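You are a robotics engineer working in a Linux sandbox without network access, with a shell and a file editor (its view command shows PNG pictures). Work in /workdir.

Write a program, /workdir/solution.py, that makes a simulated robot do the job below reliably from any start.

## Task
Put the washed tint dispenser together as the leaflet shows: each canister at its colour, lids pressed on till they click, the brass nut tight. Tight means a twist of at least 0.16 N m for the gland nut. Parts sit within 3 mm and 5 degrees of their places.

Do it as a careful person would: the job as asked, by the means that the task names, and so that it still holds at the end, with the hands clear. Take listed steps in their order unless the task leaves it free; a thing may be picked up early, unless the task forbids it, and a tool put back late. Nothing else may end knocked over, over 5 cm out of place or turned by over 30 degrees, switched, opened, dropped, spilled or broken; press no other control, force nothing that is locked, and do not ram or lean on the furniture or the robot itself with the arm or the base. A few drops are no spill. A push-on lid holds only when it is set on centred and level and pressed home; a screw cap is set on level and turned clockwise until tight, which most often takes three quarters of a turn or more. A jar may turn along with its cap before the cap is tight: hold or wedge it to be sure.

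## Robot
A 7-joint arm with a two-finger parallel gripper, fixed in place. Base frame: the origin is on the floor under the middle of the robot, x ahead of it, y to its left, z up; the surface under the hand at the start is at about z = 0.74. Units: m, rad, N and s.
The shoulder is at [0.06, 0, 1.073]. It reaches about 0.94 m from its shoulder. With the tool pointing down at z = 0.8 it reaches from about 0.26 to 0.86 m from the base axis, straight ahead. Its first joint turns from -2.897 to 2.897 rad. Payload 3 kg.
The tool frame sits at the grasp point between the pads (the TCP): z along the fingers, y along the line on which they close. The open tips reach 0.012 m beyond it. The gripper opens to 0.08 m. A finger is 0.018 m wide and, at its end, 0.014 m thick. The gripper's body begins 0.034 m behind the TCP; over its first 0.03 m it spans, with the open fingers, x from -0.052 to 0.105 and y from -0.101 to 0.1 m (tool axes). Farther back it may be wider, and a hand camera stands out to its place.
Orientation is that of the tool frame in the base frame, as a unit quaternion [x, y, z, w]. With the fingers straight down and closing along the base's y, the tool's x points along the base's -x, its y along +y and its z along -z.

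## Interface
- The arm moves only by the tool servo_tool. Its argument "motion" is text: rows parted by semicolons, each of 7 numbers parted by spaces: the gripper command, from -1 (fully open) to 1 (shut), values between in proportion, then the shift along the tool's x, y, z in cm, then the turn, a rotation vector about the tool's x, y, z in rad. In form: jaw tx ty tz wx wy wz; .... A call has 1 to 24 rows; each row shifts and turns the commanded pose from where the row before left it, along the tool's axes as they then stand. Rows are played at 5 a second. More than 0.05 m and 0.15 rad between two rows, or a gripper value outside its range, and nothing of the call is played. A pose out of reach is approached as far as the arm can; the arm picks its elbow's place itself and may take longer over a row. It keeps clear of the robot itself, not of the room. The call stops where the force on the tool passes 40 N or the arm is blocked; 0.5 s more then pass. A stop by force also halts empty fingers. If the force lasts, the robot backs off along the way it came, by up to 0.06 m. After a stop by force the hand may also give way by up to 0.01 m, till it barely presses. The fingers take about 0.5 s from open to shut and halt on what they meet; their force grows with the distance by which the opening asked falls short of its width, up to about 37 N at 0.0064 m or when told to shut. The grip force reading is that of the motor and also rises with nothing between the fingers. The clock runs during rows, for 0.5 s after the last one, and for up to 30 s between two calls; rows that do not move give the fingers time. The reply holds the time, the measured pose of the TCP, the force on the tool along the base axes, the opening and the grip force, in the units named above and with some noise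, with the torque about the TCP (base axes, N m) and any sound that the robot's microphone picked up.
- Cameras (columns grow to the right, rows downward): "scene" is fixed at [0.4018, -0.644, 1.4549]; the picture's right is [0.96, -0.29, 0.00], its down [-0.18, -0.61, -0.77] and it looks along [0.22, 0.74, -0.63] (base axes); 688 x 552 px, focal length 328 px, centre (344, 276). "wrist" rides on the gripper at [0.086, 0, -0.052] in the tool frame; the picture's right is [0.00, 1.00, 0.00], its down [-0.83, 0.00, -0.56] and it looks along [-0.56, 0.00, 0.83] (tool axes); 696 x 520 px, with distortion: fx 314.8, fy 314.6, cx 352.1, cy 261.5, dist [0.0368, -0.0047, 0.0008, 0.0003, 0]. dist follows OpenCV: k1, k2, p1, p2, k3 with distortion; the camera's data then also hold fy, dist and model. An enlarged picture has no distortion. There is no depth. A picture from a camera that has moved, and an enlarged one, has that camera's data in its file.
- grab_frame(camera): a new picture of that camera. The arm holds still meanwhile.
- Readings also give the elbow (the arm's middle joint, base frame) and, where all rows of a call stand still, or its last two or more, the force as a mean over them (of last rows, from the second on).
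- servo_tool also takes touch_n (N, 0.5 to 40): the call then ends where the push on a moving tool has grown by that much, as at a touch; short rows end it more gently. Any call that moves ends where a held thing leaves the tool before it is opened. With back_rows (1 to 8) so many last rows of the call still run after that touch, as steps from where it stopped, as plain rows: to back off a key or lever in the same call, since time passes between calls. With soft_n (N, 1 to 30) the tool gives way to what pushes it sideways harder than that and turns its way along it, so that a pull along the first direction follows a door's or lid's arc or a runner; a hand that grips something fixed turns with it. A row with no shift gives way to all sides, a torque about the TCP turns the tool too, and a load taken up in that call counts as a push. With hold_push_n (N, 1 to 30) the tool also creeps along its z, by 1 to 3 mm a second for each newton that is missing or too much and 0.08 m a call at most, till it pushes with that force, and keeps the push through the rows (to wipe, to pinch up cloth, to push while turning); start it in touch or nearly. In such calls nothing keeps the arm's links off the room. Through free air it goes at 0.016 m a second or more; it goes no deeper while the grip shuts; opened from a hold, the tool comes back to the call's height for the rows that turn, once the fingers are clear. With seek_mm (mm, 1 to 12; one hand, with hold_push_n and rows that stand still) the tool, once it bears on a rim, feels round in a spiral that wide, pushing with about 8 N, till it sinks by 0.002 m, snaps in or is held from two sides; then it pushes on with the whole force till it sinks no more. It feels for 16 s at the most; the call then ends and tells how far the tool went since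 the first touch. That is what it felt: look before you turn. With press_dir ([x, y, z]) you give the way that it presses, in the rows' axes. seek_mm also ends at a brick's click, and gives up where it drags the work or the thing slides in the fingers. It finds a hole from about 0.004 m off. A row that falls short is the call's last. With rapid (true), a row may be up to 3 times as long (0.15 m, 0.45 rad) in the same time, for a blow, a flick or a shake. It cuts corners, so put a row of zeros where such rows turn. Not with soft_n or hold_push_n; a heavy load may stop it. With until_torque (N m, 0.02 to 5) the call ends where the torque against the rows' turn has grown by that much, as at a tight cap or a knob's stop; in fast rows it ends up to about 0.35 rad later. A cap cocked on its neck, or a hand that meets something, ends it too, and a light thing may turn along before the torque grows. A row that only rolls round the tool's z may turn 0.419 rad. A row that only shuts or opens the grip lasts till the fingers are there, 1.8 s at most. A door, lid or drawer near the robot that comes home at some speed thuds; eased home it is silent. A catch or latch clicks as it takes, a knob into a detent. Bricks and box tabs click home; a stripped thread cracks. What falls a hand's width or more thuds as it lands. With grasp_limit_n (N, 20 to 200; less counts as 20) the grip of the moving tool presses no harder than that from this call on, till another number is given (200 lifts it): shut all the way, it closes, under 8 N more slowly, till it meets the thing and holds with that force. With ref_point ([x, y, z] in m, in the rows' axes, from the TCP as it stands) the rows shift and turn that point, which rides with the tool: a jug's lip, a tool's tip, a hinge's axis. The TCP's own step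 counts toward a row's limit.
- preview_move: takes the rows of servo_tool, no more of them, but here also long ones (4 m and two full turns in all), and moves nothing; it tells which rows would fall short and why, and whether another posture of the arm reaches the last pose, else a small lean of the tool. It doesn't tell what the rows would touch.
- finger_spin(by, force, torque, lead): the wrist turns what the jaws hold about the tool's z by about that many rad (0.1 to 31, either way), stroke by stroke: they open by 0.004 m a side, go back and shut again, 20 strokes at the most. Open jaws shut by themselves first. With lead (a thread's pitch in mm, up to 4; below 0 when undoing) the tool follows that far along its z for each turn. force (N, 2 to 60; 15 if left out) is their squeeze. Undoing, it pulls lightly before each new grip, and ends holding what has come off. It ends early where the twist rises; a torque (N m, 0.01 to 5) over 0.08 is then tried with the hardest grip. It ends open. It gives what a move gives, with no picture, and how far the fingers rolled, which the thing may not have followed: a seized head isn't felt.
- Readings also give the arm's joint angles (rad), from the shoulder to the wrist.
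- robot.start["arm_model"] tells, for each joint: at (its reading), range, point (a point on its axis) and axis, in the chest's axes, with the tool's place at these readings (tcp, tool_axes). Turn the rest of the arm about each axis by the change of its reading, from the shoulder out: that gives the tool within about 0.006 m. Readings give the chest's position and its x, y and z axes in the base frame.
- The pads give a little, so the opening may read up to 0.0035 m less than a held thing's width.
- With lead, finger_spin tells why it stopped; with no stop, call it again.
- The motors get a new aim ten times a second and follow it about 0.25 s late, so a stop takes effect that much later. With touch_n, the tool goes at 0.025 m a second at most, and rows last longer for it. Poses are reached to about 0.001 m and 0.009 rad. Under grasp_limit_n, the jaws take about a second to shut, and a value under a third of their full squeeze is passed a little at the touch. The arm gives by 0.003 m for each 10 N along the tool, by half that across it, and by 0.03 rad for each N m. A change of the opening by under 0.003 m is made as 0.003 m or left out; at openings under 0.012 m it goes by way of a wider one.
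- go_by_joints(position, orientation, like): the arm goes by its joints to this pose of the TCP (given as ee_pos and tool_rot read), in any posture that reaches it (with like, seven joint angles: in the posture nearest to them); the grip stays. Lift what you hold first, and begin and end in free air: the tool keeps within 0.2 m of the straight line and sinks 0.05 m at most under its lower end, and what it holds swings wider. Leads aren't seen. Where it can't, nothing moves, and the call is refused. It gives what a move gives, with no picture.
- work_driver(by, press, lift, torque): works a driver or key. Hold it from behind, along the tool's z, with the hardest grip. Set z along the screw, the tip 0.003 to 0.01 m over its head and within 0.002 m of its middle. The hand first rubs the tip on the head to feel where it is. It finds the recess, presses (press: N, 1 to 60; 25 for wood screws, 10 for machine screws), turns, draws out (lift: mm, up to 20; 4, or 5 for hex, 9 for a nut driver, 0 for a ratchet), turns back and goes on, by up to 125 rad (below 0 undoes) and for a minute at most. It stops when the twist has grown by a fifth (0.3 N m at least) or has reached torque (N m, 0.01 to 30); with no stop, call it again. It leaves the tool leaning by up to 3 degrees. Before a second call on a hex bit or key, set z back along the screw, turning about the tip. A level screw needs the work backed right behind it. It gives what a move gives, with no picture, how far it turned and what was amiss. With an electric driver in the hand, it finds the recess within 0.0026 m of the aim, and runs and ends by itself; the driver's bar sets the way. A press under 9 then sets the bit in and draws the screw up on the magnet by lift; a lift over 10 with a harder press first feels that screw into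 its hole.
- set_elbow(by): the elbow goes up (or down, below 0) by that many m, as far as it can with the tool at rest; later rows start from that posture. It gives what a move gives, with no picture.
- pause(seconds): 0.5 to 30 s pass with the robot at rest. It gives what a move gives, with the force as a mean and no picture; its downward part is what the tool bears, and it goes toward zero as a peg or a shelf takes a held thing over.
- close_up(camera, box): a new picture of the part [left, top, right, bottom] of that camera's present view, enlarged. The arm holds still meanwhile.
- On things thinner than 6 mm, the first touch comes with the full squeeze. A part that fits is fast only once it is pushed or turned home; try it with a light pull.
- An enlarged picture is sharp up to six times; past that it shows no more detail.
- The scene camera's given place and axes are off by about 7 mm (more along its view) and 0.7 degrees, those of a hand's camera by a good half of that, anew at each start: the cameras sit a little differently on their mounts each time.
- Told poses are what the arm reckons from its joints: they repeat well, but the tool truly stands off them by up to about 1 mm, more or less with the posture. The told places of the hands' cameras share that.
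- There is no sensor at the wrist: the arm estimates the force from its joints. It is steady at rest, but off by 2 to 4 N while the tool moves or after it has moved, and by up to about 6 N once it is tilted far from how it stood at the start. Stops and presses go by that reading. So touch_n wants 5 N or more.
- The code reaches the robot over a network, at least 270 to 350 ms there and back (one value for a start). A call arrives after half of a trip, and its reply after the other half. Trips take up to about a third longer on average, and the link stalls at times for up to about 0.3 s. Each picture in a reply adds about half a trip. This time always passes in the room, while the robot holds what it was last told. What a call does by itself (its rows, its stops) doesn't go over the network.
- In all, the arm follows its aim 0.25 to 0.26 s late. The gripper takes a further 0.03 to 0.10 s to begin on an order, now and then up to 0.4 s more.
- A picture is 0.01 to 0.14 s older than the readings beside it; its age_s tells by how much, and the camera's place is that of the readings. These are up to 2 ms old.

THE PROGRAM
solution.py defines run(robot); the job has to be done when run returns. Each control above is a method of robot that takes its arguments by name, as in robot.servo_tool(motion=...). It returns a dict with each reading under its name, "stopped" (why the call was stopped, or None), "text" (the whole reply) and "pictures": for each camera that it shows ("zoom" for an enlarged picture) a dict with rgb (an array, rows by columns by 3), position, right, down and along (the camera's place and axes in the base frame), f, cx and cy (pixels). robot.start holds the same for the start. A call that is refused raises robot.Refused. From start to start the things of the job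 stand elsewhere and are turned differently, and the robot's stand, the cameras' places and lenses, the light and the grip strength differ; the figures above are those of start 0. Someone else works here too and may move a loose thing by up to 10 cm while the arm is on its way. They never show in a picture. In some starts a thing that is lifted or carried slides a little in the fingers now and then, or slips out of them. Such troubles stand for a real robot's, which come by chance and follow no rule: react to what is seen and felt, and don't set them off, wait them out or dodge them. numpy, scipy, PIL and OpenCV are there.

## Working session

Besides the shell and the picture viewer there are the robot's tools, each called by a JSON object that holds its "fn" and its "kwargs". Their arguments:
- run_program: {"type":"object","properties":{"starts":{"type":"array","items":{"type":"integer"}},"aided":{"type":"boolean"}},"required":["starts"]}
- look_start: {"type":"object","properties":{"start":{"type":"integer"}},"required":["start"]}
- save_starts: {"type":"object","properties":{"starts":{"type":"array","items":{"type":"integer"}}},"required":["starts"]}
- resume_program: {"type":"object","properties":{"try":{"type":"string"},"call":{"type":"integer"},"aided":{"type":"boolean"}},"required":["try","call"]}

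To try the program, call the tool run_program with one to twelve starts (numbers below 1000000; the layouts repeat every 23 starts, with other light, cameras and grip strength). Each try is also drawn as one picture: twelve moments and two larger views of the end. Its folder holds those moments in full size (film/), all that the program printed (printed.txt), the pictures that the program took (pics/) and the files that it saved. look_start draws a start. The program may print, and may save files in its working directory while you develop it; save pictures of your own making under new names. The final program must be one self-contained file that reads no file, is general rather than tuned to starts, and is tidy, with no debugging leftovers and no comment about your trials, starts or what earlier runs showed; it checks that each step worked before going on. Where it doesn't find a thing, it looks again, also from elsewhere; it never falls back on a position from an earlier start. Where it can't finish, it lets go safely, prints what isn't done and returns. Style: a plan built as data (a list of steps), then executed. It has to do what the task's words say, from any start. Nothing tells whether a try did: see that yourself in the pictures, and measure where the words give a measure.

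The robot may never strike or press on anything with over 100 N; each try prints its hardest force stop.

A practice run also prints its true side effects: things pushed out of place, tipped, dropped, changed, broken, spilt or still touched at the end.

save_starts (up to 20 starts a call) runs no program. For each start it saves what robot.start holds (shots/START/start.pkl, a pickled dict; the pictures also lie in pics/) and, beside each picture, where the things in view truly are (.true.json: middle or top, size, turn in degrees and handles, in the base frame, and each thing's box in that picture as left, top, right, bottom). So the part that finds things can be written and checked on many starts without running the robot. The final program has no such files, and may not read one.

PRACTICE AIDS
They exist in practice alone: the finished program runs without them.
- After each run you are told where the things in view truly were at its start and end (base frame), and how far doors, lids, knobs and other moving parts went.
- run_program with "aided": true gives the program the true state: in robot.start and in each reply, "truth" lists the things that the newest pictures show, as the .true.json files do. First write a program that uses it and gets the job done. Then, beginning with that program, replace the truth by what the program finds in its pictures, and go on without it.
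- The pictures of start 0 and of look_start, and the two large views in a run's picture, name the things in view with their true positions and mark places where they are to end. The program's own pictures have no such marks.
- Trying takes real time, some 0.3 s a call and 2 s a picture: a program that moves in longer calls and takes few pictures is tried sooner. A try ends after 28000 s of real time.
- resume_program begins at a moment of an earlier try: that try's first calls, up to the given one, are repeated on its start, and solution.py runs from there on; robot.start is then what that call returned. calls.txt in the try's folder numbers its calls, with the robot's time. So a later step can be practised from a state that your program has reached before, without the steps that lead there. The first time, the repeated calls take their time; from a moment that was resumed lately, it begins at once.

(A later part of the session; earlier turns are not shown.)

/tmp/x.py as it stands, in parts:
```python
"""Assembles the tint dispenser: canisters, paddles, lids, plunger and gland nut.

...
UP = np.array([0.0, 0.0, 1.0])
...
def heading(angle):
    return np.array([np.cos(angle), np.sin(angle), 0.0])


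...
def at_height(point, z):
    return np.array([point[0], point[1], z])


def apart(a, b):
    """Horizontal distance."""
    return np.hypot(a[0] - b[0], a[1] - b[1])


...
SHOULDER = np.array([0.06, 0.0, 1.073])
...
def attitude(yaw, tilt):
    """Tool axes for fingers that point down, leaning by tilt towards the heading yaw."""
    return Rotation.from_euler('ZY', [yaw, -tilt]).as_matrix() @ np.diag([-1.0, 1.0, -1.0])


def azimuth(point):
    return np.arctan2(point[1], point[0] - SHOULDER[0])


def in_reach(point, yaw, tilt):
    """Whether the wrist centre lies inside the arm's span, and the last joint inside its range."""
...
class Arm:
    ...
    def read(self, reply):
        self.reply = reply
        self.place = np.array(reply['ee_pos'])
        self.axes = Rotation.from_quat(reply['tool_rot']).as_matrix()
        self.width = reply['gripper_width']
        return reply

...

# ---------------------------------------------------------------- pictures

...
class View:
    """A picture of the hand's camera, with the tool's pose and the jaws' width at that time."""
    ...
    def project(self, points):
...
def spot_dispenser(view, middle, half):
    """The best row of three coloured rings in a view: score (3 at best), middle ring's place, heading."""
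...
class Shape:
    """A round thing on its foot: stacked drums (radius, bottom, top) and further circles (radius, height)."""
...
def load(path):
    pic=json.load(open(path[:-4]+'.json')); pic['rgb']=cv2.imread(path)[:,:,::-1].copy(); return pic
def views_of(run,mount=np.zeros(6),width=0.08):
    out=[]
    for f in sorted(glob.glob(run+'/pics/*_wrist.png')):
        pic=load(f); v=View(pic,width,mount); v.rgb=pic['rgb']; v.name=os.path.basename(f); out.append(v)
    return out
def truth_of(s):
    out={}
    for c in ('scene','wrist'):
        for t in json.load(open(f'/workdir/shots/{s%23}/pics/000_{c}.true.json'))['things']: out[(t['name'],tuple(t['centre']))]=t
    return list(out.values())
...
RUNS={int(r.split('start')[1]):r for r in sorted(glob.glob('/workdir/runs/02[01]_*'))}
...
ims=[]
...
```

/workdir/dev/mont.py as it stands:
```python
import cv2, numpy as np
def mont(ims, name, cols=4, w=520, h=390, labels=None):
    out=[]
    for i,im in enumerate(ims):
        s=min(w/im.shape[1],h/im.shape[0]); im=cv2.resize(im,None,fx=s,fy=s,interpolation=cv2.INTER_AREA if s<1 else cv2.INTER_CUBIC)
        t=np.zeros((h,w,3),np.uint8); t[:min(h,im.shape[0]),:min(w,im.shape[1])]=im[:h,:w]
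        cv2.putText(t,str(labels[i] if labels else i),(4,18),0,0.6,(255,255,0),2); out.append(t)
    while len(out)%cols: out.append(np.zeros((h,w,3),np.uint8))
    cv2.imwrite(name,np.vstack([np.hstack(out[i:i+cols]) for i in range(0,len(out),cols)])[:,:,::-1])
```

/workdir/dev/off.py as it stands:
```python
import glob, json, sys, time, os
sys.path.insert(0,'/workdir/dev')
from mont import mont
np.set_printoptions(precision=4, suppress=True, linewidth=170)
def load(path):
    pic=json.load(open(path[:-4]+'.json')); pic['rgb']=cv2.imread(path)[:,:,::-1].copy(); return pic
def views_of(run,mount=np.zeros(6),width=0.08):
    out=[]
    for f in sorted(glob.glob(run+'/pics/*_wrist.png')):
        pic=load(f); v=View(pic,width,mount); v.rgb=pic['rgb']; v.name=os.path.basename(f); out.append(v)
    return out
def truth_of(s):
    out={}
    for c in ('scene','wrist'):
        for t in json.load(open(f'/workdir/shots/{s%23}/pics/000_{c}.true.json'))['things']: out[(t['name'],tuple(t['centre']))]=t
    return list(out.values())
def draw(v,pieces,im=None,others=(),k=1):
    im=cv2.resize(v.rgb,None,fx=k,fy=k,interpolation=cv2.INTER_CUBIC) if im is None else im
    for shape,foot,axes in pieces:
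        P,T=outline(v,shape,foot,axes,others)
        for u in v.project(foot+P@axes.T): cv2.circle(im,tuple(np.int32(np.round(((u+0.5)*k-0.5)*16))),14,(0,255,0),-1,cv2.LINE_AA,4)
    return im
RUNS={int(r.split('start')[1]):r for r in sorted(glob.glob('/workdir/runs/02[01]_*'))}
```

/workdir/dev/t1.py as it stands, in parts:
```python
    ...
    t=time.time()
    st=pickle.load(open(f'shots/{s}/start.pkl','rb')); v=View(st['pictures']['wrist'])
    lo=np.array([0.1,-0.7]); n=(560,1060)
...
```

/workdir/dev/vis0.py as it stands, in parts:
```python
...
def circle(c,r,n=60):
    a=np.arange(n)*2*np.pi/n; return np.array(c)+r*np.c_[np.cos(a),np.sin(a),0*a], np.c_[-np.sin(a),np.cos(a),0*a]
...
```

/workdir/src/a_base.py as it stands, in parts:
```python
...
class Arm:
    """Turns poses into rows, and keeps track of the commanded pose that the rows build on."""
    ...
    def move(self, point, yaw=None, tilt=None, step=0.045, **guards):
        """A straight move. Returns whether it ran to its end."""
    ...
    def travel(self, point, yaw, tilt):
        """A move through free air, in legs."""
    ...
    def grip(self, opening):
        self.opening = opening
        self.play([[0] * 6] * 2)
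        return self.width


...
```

View /workdir/pics/st.png

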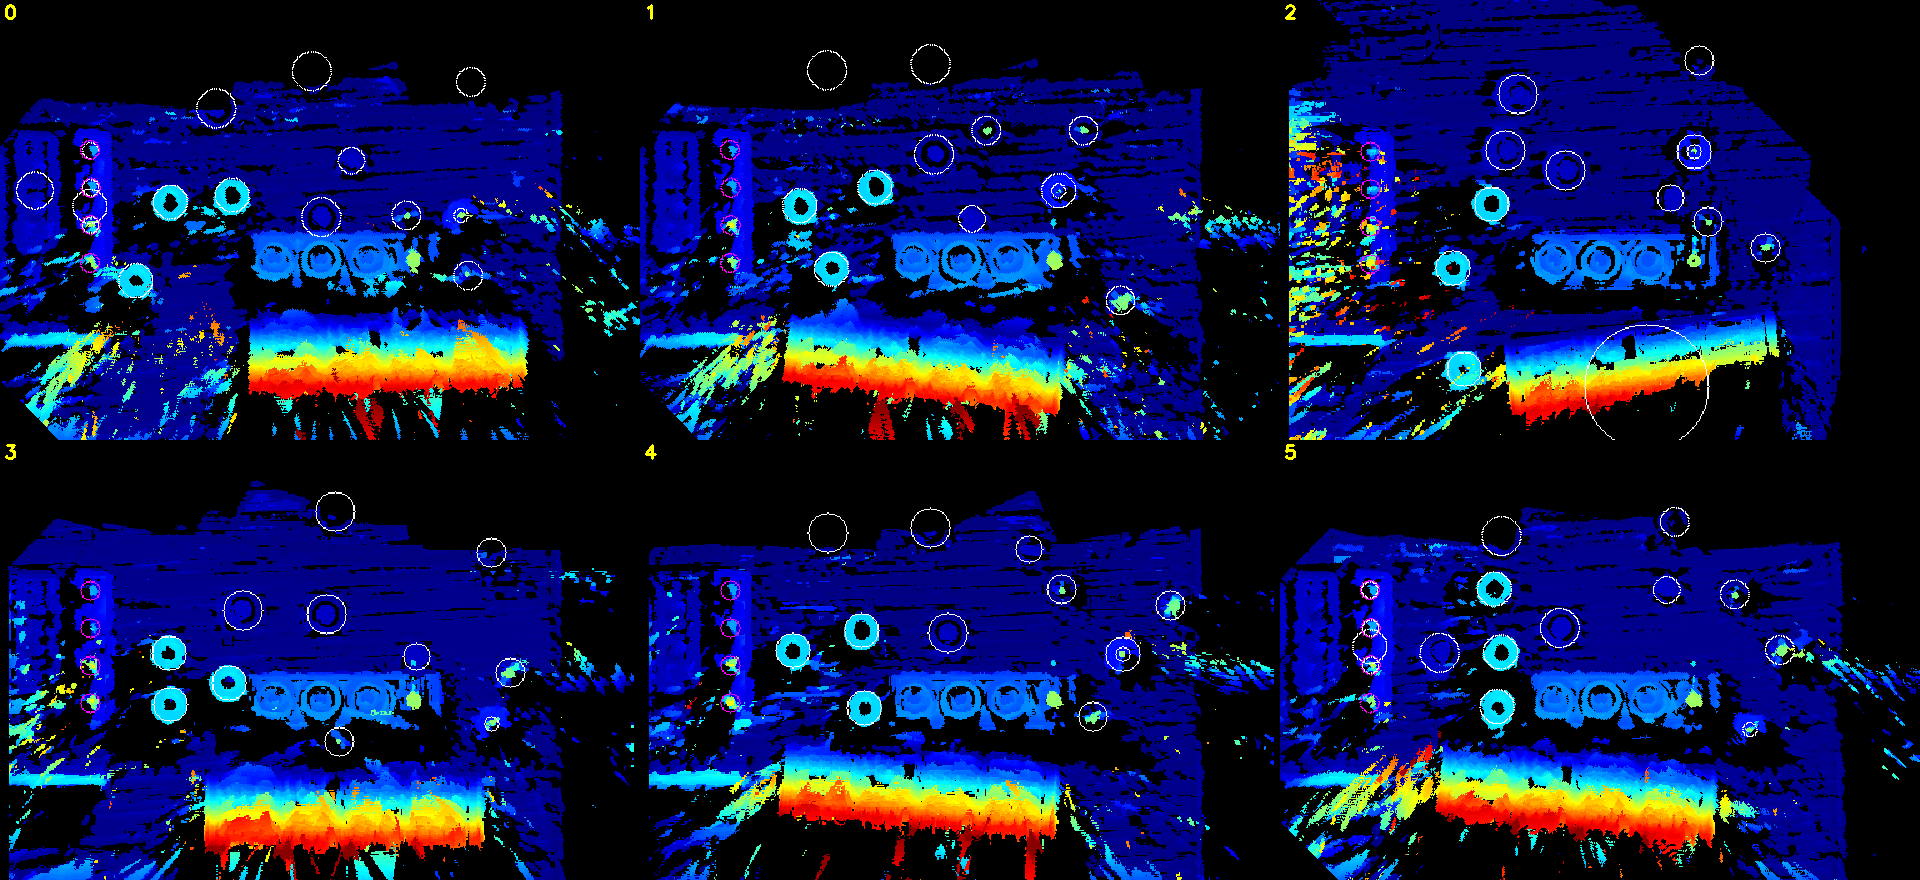

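```bash
cd /workdir && cat > src/d_parts.py <<'EOF'


# ---------------------------------------------------------------- the parts

@dataclass(frozen=True)
class Kind:
    name: str
    shape: Shape
    grip: float     # height of the grasp point over the foot
    width: float    # width at the grasp point
    mark: tuple     # a level face that shows from above: height over the table, radii, radius of its plain colour
    tint: tuple     # that face's red and blue against the table's, and how far off they may be
    stand: Shape = None

    @property
    def height(self):
        return max(z for *_, z in self.shape.drums + self.shape.circles)


CANISTER = Shape(((0.025, 0.0, 0.075),), ((0.022, 0.075),))
PADDLE = Shape(((0.021, 0.0, 0.003), (0.004, 0.046, 0.060), (0.0061, 0.060, 0.104)), ((0.0038, 0.108),))
LID = Shape(((0.0285, 0.0, 0.013),), ((0.0077, 0.013),))
PLUNGER = Shape(((0.009, 0.0, 0.014), (0.006, 0.014, 0.108)), ((0.004, 0.112),))
HOLDER = Shape(((0.024, 0.0, 0.030),), ((0.0106, 0.030),))
NUT = Shape(((0.0178, 0.0, 0.014),), ((0.007, 0.014),))
HOLDER_FLOOR = 0.005
CANISTER_MARK = (0.075, (0.025, 0.022), 0.0235)
KINDS = {kind.name: kind for kind in (
    Kind('red canister', CANISTER, 0.063, 0.050, CANISTER_MARK, (0.34, 0.05, 0.22)),
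    Kind('yellow canister', CANISTER, 0.063, 0.050, CANISTER_MARK, (0.0, -0.42, 0.22)),
    Kind('blue canister', CANISTER, 0.063, 0.050, CANISTER_MARK, (-0.15, 0.36, 0.17)),
    Kind('paddle', PADDLE, 0.092, 0.0122, (0.003, (0.021,), 0.015), (-0.08, 0.12, 0.07)),
    Kind('lid', LID, 0.0165, 0.057, (0.013, (0.0285, 0.0077), 0.018), (-0.09, 0.14, 0.07)),
    Kind('plunger', PLUNGER, 0.096, 0.012, (0.030, (0.024, 0.0106), 0.017), (0.0, -0.03, 0.07), HOLDER),
    Kind('nut', NUT, 0.017, 0.0355, (0.014, (0.0178, 0.007), 0.0125), (0.04, -0.38, 0.22)))}


@dataclass(eq=False)
class Part:
    kind: Kind
    foot: np.ndarray
    seat: str = None


# ---------------------------------------------------------------- room for the hand

MAP_CELL = 0.002
MAP_CELLS = 560
MARGINS = np.arange(9) * MAP_CELL


def box_skin(low, high, spacing=0.005):
    """Points on the faces of a box, but for the face that looks towards the wrist."""
    axes = [np.linspace(a, b, int(abs(b - a) / spacing) + 2) for a, b in zip(low, high)]
    points = np.stack(np.meshgrid(*axes), -1).reshape(-1, 3)
    return points[(points[:, :2] == low[:2]).any(1) | (points == high).any(1)]


def hand_points(opening):
    """The hand's skin in the tool frame."""
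    boxes = [((-0.032, -0.104, -0.04), (0.032, 0.104, -0.034)), ((0.03, -0.021, -0.075), (0.105, 0.021, -0.034)),
             ((-0.052, -0.03, -0.06), (-0.03, 0.03, -0.034))]
    for side in (-1, 1):
        boxes += [((-0.009, side * opening / 2, 0.0), (0.009, side * (opening / 2 + 0.015), 0.012)),
                  ((-0.0105, side * opening / 2, -0.02), (0.0105, side * (opening / 2 + 0.020), -0.008)),
                  ((-0.0105, side * opening / 2, -0.03), (0.0105, side * (opening / 2 + 0.027), -0.02))]
    rim = [0.033 * np.sign(x) * np.eye(3)[0] + [0, y, z] for x in (-1, 1) for y in np.linspace(-0.1, 0.1, 30) for z in (-0.06, -0.09)]
    wrist = [radius * heading(angle) - back * UP for radius, back in ((0.05, 0.12), (0.06, 0.17), (0.09, 0.25))
             for angle in np.arange(0, 2 * np.pi, 0.2)]
    return np.vstack([*(box_skin(*box) for box in boxes), rim, wrist])


class Room:
    """The heights round one spot, for telling how much room the hand has there."""

    def __init__(self, heights, corner, spot):
        first = (np.rint((spot[:2] - corner) / MAP_CELL).astype(int) - 110).clip(0, MAP_CELLS - 220)
        window = heights[first[0]:first[0] + 220, first[1]:first[1] + 220]
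        self.corner = corner + first * MAP_CELL
        self.grown = np.dstack([cv2.dilate(window, cv2.getStructuringElement(cv2.MORPH_ELLIPSE, (2 * k + 1,) * 2))
                                for k in range(len(MARGINS))])

    def gaps(self, points):
        i, j = np.rint((points[:, :2] - self.corner) / MAP_CELL).astype(int).clip(0, 219).T
        return np.hypot(MARGINS, (points[:, 2:] - self.grown[i, j]).clip(0)).min(1)
EOF
cat > dev/t5.py <<'EOF'
import pickle
TABLE=0.74
def disp(s):
    st=pickle.load(open(f'shots/{s}/start.pkl','rb')); v=View(st['pictures']['wrist'],0.08,np.zeros(6))
    sc,o,a=spot_dispenser(v,(0.6,0.15),0.55); a=np.round(a/(np.pi/4))*np.pi/4
    # snap to the table's grid
    if abs(a-np.pi/2)<0.1: o=np.array([0.7147+np.round((o[0]-0.71)/0.1)*0.1,-0.1635+np.round((o[1]+0.1635)/0.05)*0.05,0])
    elif abs(a)<0.1: o=np.array([0.5865,-0.0155,0])
    else:
        u,w=heading(a),heading(a+np.pi/2); r=np.array([0.656,0.4956,0]); d=at_height(o,0)-r; o=r+u*np.round(d@u/0.05)*0.05+w*np.round((d@w-0.004)/0.05)*0.05
    return o,a
YAWS=np.radians(np.arange(-100,195,7.5)); TILTS=np.arange(-0.7,0.71,0.1)
for s in range(23):
    o,a=disp(s); u,w=heading(a),heading(a+np.pi/2); corner=o[:2]-MAP_CELL*MAP_CELLS/2
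    px=lambda p:tuple(np.int32(np.rint((np.array(p[:2])-corner)/MAP_CELL*16))[::-1])
    def disc(H,p,r,z): 
        m=np.zeros(H.shape,np.uint8); cv2.circle(m,px(p),int(r/MAP_CELL*16),1,-1,8,4); H[m>0]=np.maximum(H[m>0],z)
    H0=np.zeros((MAP_CELLS,)*2,np.float32)
    cv2.fillPoly(H0,[np.array([px(o+x*u+y*w) for x,y in ((0.108,0.04),(0.108,-0.04),(-0.182,-0.04),(-0.182,0.04))])],0.785,8,4)
    for k in (-1,0,1): disc(H0,o+0.075*k*u,0.03,0.799)
    for y in np.arange(0,0.066,0.003): disc(H0,o-0.15*u+y*w,0.005,0.82)
    disc(H0,o-0.15*u,0.0135,0.855)
    for k in range(4): disc(H0,o+0.3685*u+(0.06*k-0.005)*w,0.008,0.877 if k<2 else 0.822)
    T=truth_of(s); parts=[]
    for t in T:
        nm={'red tint canister':'red canister','yellow tint canister':'yellow canister','blue tint canister':'blue canister','stirring paddle':'paddle','canister lid':'lid','pump plunger':'plunger','gland nut':'nut'}.get(t['name'])
        if nm: parts.append(Part(KINDS[nm],np.array([*t['centre'][:2],t['foot_top_z'][0]])))
    parts.sort(key=lambda p:list(KINDS).index(p.kind.name)); out=[]; cnt={}
    def room(skip,spot):
        H=H0.copy()
        for p in parts:
            if p is not skip and apart(p.foot,spot)>0.01:
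                for r,b,t in p.kind.shape.drums: disc(H,p.foot,r,p.foot[2]+(t if t<0.1 else p.kind.height))
                if p.kind.name=='paddle': disc(H,p.foot,0.019,p.foot[2]+0.046)
                if p.kind.stand and not p.seat: disc(H,p.foot,0.024,0.77)
        m=np.zeros(H.shape,np.uint8); cv2.circle(m,px(spot),int(0.015/MAP_CELL*16),1,-1,8,4); H[m>0]=0
        return Room(H,corner,spot)
    def table(R,tcp,op,carry):
        P=hand_points(op); G=np.full((len(TILTS),len(YAWS)),-1.0)
        for i,t in enumerate(TILTS):
            for j,y in enumerate(YAWS+azimuth(tcp)):
                if in_reach(tcp,y,t) and in_reach(at_height(tcp,carry),y,t):
                    Q=tcp+P@attitude(y,t).T
                    if Q[:,2].min()>TABLE+0.001: G[i,j]=R.gaps(Q).min()
        return G
    for p in parts:
        k=p.kind; n=k.name.split()[-1]; cnt[n]=cnt.get(n,-1)+1
        seat=o+u*({'red':0.075,'yellow':0,'blue':-0.075}[k.name.split()[0]] if n=='canister' else -0.15 if n in('nut','plunger') else 0.075-0.075*cnt[n])
        seat[2]={'canister':0.785,'paddle':0.79,'lid':0.852,'plunger':0.785,'nut':0.851}[n]; carry=max(0.95,0.915+k.grip)
        A=table(room(p,p.foot),p.foot+k.grip*UP,k.width+0.014,carry); B=table(room(p,seat),seat+k.grip*UP,k.width+0.008,carry)
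        g=np.minimum(A.max(1),B.max(1)); i=np.argmax(np.minimum(g,0.006)-0.002*abs(TILTS))
        if g[i]<0.006 or abs(TILTS[i])>0.01: out.append('%s t%.1f %.0f/%.0f'%(k.name,TILTS[i],A[i].max()*1000,B[i].max()*1000))
        p.foot=seat; p.seat='x'
    print(s,len(parts),'d %.3f'%apart(o-0.15*u,SHOULDER),'; '.join(out),flush=True)
EOF
cat src/a_base.py src/b_fit.py src/d_parts.py dev/off.py dev/t5.py > /tmp/x.py && time python /tmp/x.py
```

```text
0 11 d 0.791 yellow canister t0.4 7/34; plunger t0.1 828/48
1 11 d 0.706 
2 11 d 0.742 red canister t-0.1 12/36; paddle t0.1 35/46; paddle t-0.0 6/47; lid t0.4 4/23
3 11 d 0.803 yellow canister t0.1 790/27; paddle t-0.0 -1000/56; plunger t0.1 59/21; nut t0.4 4/34
4 11 d 0.732 yellow canister t0.2 8/32; nut t0.3 6/37
5 11 d 0.817 blue canister t0.1 274/25; paddle t0.1 110/28; plunger t0.7 9/48; nut t0.2 743/16
6 11 d 0.706 yellow canister t0.1 6/27
7 11 d 0.706 
8 11 d 0.836 yellow canister t0.5 180/34; blue canister t0.1 57/16; paddle t0.1 819/50; paddle t0.2 818/25; lid t0.1 260/16; plunger t-0.3 827/13; nut t0.3 10/13
9 11 d 0.803 red canister t0.5 6/34; paddle t0.1 319/61; plunger t0.1 26/21; nut t0.1 195/17
10 11 d 0.732 plunger t0.1 80/49
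11 11 d 0.755 yellow canister t0.4 788/34; plunger t0.1 143/49
12 11 d 0.771 yellow canister t0.1 169/27
13 11 d 0.377 paddle t0.5 6/68; nut t0.3 6/13
14 11 d 0.726 
15 11 d 0.726 
16 11 d 0.756 red canister t0.1 21/36; yellow canister t0.5 10/34; blue canister t-0.2 6/18; paddle t0.3 0/67; lid t0.1 744/18; plunger t0.1 87/49; nut t-0.0 0/36
17 11 d 0.377 blue canister t-0.4 16/12; plunger t0.5 10/28
18 11 d 0.706 
19 11 d 0.706 yellow canister t-0.3 212/35; lid t0.1 744/39
20 11 d 0.726 
21 11 d 0.742 yellow canister t0.2 221/32
22 11 d 0.377 paddle t0.2 6/42; lid t0.2 743/52; lid t-0.0 6/34
real	2m12.607s
user	2m10.723s
sys	0m1.190s
```

```bash
cd /workdir && cat > dev/t6.py <<'EOF'
import pickle
exec(open('dev/t5.py').read().split('YAWS=')[0])
for s in (1,5,6,7,14,15,18,19,20):
    o,a=disp(s); b=o-0.15*heading(a)
    print(s,b[:2],sorted((round(apart(t['centre'],b),3),t['name'][-7:]) for t in truth_of(s) if t['foot_top_z'][1]>0.8)[:2], pickle.load(open(f'shots/{s}/start.pkl','rb'))['pictures']['scene']['position'])
CAL=pickle.load(open('dev/cal.pkl','rb')); ims=[]
for s in (16,17):
  x=CAL[s]; b=x[:3]-0.15*heading(x[3]); w=heading(x[3]+np.pi/2)
  for v in [views_of(RUNS[s],x[4:])[i] for i in (2,3,4,5)]:
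    c=v.project(b+0.05*w+0.01*UP); k=4; im=cv2.resize(v.rgb,None,fx=k,fy=k,interpolation=cv2.INTER_CUBIC)
    for p in [b+y*w+(z-0.785)*UP for y,z in ((0.02,0.815),(0.04,0.815),(0.06,0.815),(0.06,0.805),(0.06,0.795))]: cv2.circle(im,tuple(np.int32((v.project(p)+0.5)*k)),3,(255,0,255),-1)
    im=cv2.getRectSubPix(im,(480,400),tuple(c*k)); ims.append(im)
mont(ims,'pics/c.png',4,480,400)
EOF
cat src/a_base.py src/b_fit.py src/d_parts.py dev/off.py dev/t6.py > /tmp/x.py && python /tmp/x.py
```

```text
1 [ 0.7147 -0.2635] [(np.float64(0.075), 'plunger'), (np.float64(0.145), ' paddle')] [ 0.4005 -0.4967  1.4532]
5 [ 0.8147 -0.3135] [(np.float64(0.079), 'plunger'), (np.float64(0.099), ' paddle')] [ 0.3993 -0.4964  1.4527]
6 [ 0.7147 -0.2635] [(np.float64(0.067), ' paddle'), (np.float64(0.13), 'plunger')] [ 0.0554 -0.6455  1.2965]
7 [ 0.7147 -0.2635] [(np.float64(0.094), 'plunger'), (np.float64(0.137), ' paddle')] [0.0556 0.4969 1.4555]
14 [ 0.7147 -0.3135] [(np.float64(0.1), 'plunger'), (np.float64(0.159), ' paddle')] [ 0.3989 -0.4964  1.4534]
15 [ 0.7147 -0.3135] [(np.float64(0.061), ' paddle'), (np.float64(0.118), 'plunger')] [0.0558 0.497  1.2956]
18 [ 0.7147 -0.2635] [(np.float64(0.138), 'plunger'), (np.float64(0.29), ' paddle')] [0.4003 0.4946 1.4545]
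19 [ 0.7147 -0.2635] [(np.float64(0.123), 'plunger'), (np.float64(0.149), ' paddle')] [ 0.4043 -0.4976  1.4541]
20 [ 0.7147 -0.3135] [(np.float64(0.142), 'plunger'), (np.float64(0.167), ' paddle')] [0.4021 0.4935 1.2962]
```

View /workdir/pics/c.png

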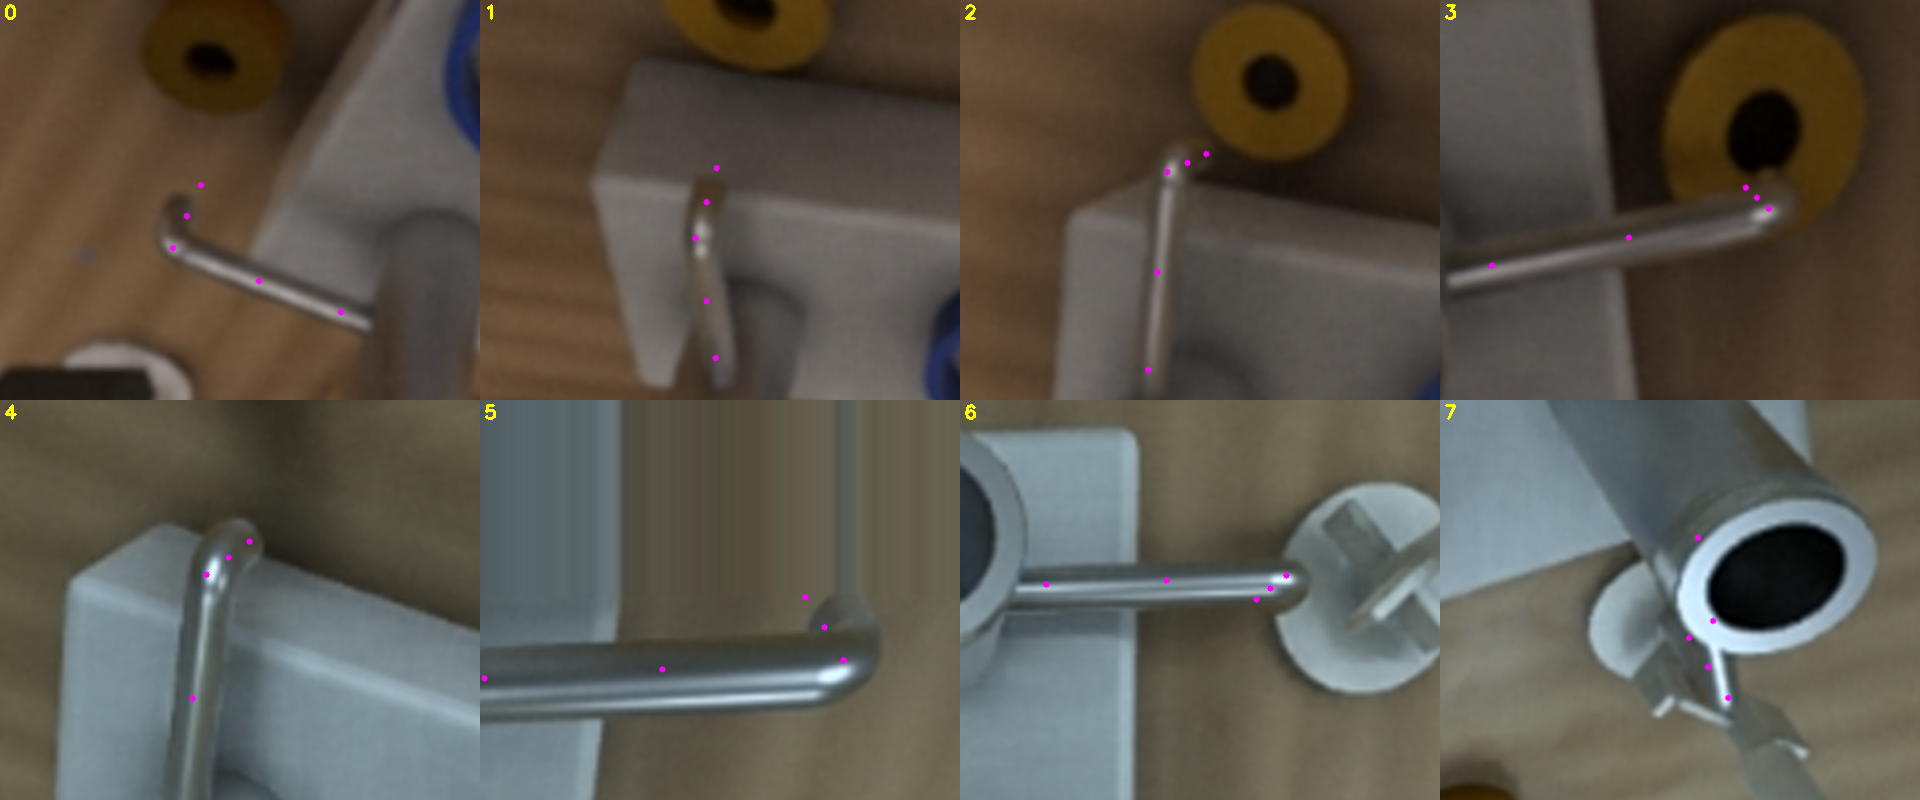

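```bash
cd /workdir && cat > dev/s5.py <<'EOF'
def run(robot):
    arm=Arm(robot); b=np.array([0.7147,-0.3135,0.855]); arm.grip(0)
    for x,y,low in ((-0.056,0,0.77),(-0.063,0,0.77),(-0.056,0.025,0.785),(-0.056,0.04,0.79),(0,0.06,0.79),(0,0.1,0.79),(0,0.111,0.79),(0.036,0.06,0.79),(0.042,0.06,0.79),(-0.036,0.06,0.79),(-0.042,0.06,0.79),(0.055,0,0.78),(0.09,0,0.78),(0.09,0.028,0.78),(0.115,0,0.78)):
        yaw=np.pi/2-np.arctan2(y,-x); 
        if yaw<-1.9: yaw+=2*np.pi
        p=b-attitude(yaw,0)@[x,y,0]
        arm.move(at_height(arm.aim,0.9)); arm.travel(at_height(p,0.9),yaw,0); arm.move(at_height(p,0.828)); arm.move(at_height(p,0.828)); f0=arm.reply['force'][2]
        ok=arm.move(at_height(p,low),step=0.002,touch_n=6); loc=(b-arm.place)@arm.axes
        print((x,y),ok,np.round(loc*1000,1),'F',round(arm.reply['force'][2]-f0,1))
    arm.move(at_height(arm.aim,0.9)); p=b+[-0.058,0,0]; arm.travel(at_height(p,0.9),0,0); arm.move(at_height(p,0.84)); print('spout',arm.move(at_height(p,0.824),step=0.002,touch_n=6),arm.place)
    arm.move(at_height(p,1.0))
    sc=robot.start['pictures']['scene']; e=np.array(sc['position']); ax=np.array(sc['along']); h=np.arctan2(ax[1],ax[0])
    p=at_height(e+0.4*heading(h),e[2]-0.075); arm.grip(0.04)
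    for yaw in (h+np.pi/2,h+np.pi):
        arm.travel(p,yaw,0); pic=robot.grab_frame(camera='scene')['pictures']['scene']; d=arm.place+0.04*UP-e
        c=np.array([pic['cx'],pic['cy']])+pic['f']*np.array([d@pic['right'],d@pic['down']])/(d@ax); print(arm.place,arm.reply['tool_rot'],c)
        robot.close_up(camera='scene',box=[int(max(0,c[0]-110)),int(max(0,c[1]-90)),int(c[0]+110),int(c[1]+70)])
EOF
cat src/a_base.py dev/s5.py > solution.py
```

```text
(no output)
```

{"fn": "run_program", "kwargs": {"starts": [20], "aided": true}}

```text
start 20: the program ran to its end; ended at 172 s after 94 calls; force stops 0; side effects: none; picture: runs/022_start20/film.png
truly, at the start (base frame, m): red tint canister middle [0.626, 0.076, 0.777], turned -146.0 degrees; stirring paddle middle [0.39, -0.335, 0.794], turned -68.0 degrees; yellow tint canister middle [0.812, 0.014, 0.777], turned -128.0 degrees; stirring paddle middle [0.597, -0.195, 0.794], turned -16.0 degrees; blue tint canister middle [0.67, -0.006, 0.777], turned 85.0 degrees; stirring paddle middle [0.584, -0.434, 0.794], turned 143.0 degrees; pump plunger middle [0.575, -0.34, 0.801], turned -114.0 degrees; canister lid middle [0.489, 0.045, 0.746], turned 140.0 degrees; canister lid middle [0.583, -0.022, 0.746], turned 106.0 degrees; canister lid middle [0.544, -0.12, 0.746], turned 175.0 degrees; gland nut middle [0.505, -0.382, 0.747], turned -92.0 degrees; plunger holder middle [0.575, -0.34, 0.755], turned -114.0 degrees
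truly, at the end (base frame, m): red tint canister middle [0.626, 0.076, 0.777], turned -146.0 degrees; stirring paddle middle [0.39, -0.335, 0.794], turned -68.0 degrees; yellow tint canister middle [0.812, 0.014, 0.777], turned -128.0 degrees; stirring paddle middle [0.597, -0.195, 0.794], turned -16.0 degrees; blue tint canister middle [0.67, -0.006, 0.777], turned 85.0 degrees; stirring paddle middle [0.584, -0.434, 0.794], turned 143.0 degrees; pump plunger middle [0.575, -0.34, 0.801], turned -114.0 degrees; canister lid middle [0.489, 0.045, 0.746], turned 140.0 degrees; canister lid middle [0.583, -0.022, 0.746], turned 106.0 degrees; canister lid middle [0.544, -0.12, 0.746], turned 175.0 degrees; gland nut middle [0.505, -0.382, 0.747], turned -92.0 degrees
(-0.056, 0) False [-55.6  -0.2 -46.2] F 0.5
(-0.063, 0) False [-63.    0.3 -46.4] F 1.3
(-0.056, 0.025) False [-56.   25.5 -46.1] F 0.8
(-0.056, 0.04) True [-56.3  39.7 -65.1] F -0.2
(0, 0.06) False [  0.1  60.1 -35.3] F 0.9
(0, 0.1) False [ -0.8  99.9 -35.6] F 0.4
(0, 0.111) False [ -0.6 111.4 -43.1] F 1.5
(0.036, 0.06) True [ 35.8  59.8 -65.5] F -0.7
(0.042, 0.06) True [ 41.6  60.4 -65.6] F 0.9
(-0.036, 0.06) True [-36.1  59.8 -65.4] F -0.2
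(-0.042, 0.06) True [-41.7  60.3 -65.9] F 0.8
(0.055, 0) True [ 55.3  -0.1 -73.6] F 1.9
(0.09, 0) False [ 89.9  -0.3 -50.4] F 2.0
(0.09, 0.028) True [ 90.   28.9 -74.8] F 1.2
(0.115, 0) False [116.4   1.3 -63.7] F 0.3
spout False [ 0.6573 -0.3129  0.829 ]
[0.5237 0.1122 1.2215] [-0.153, 0.988, 0.002, 0.001] [344.28379513  84.87530186]
[0.5238 0.1126 1.2215] [0.807, -0.59, -0.001, -0.001] [344.06530134  84.90992278]
```

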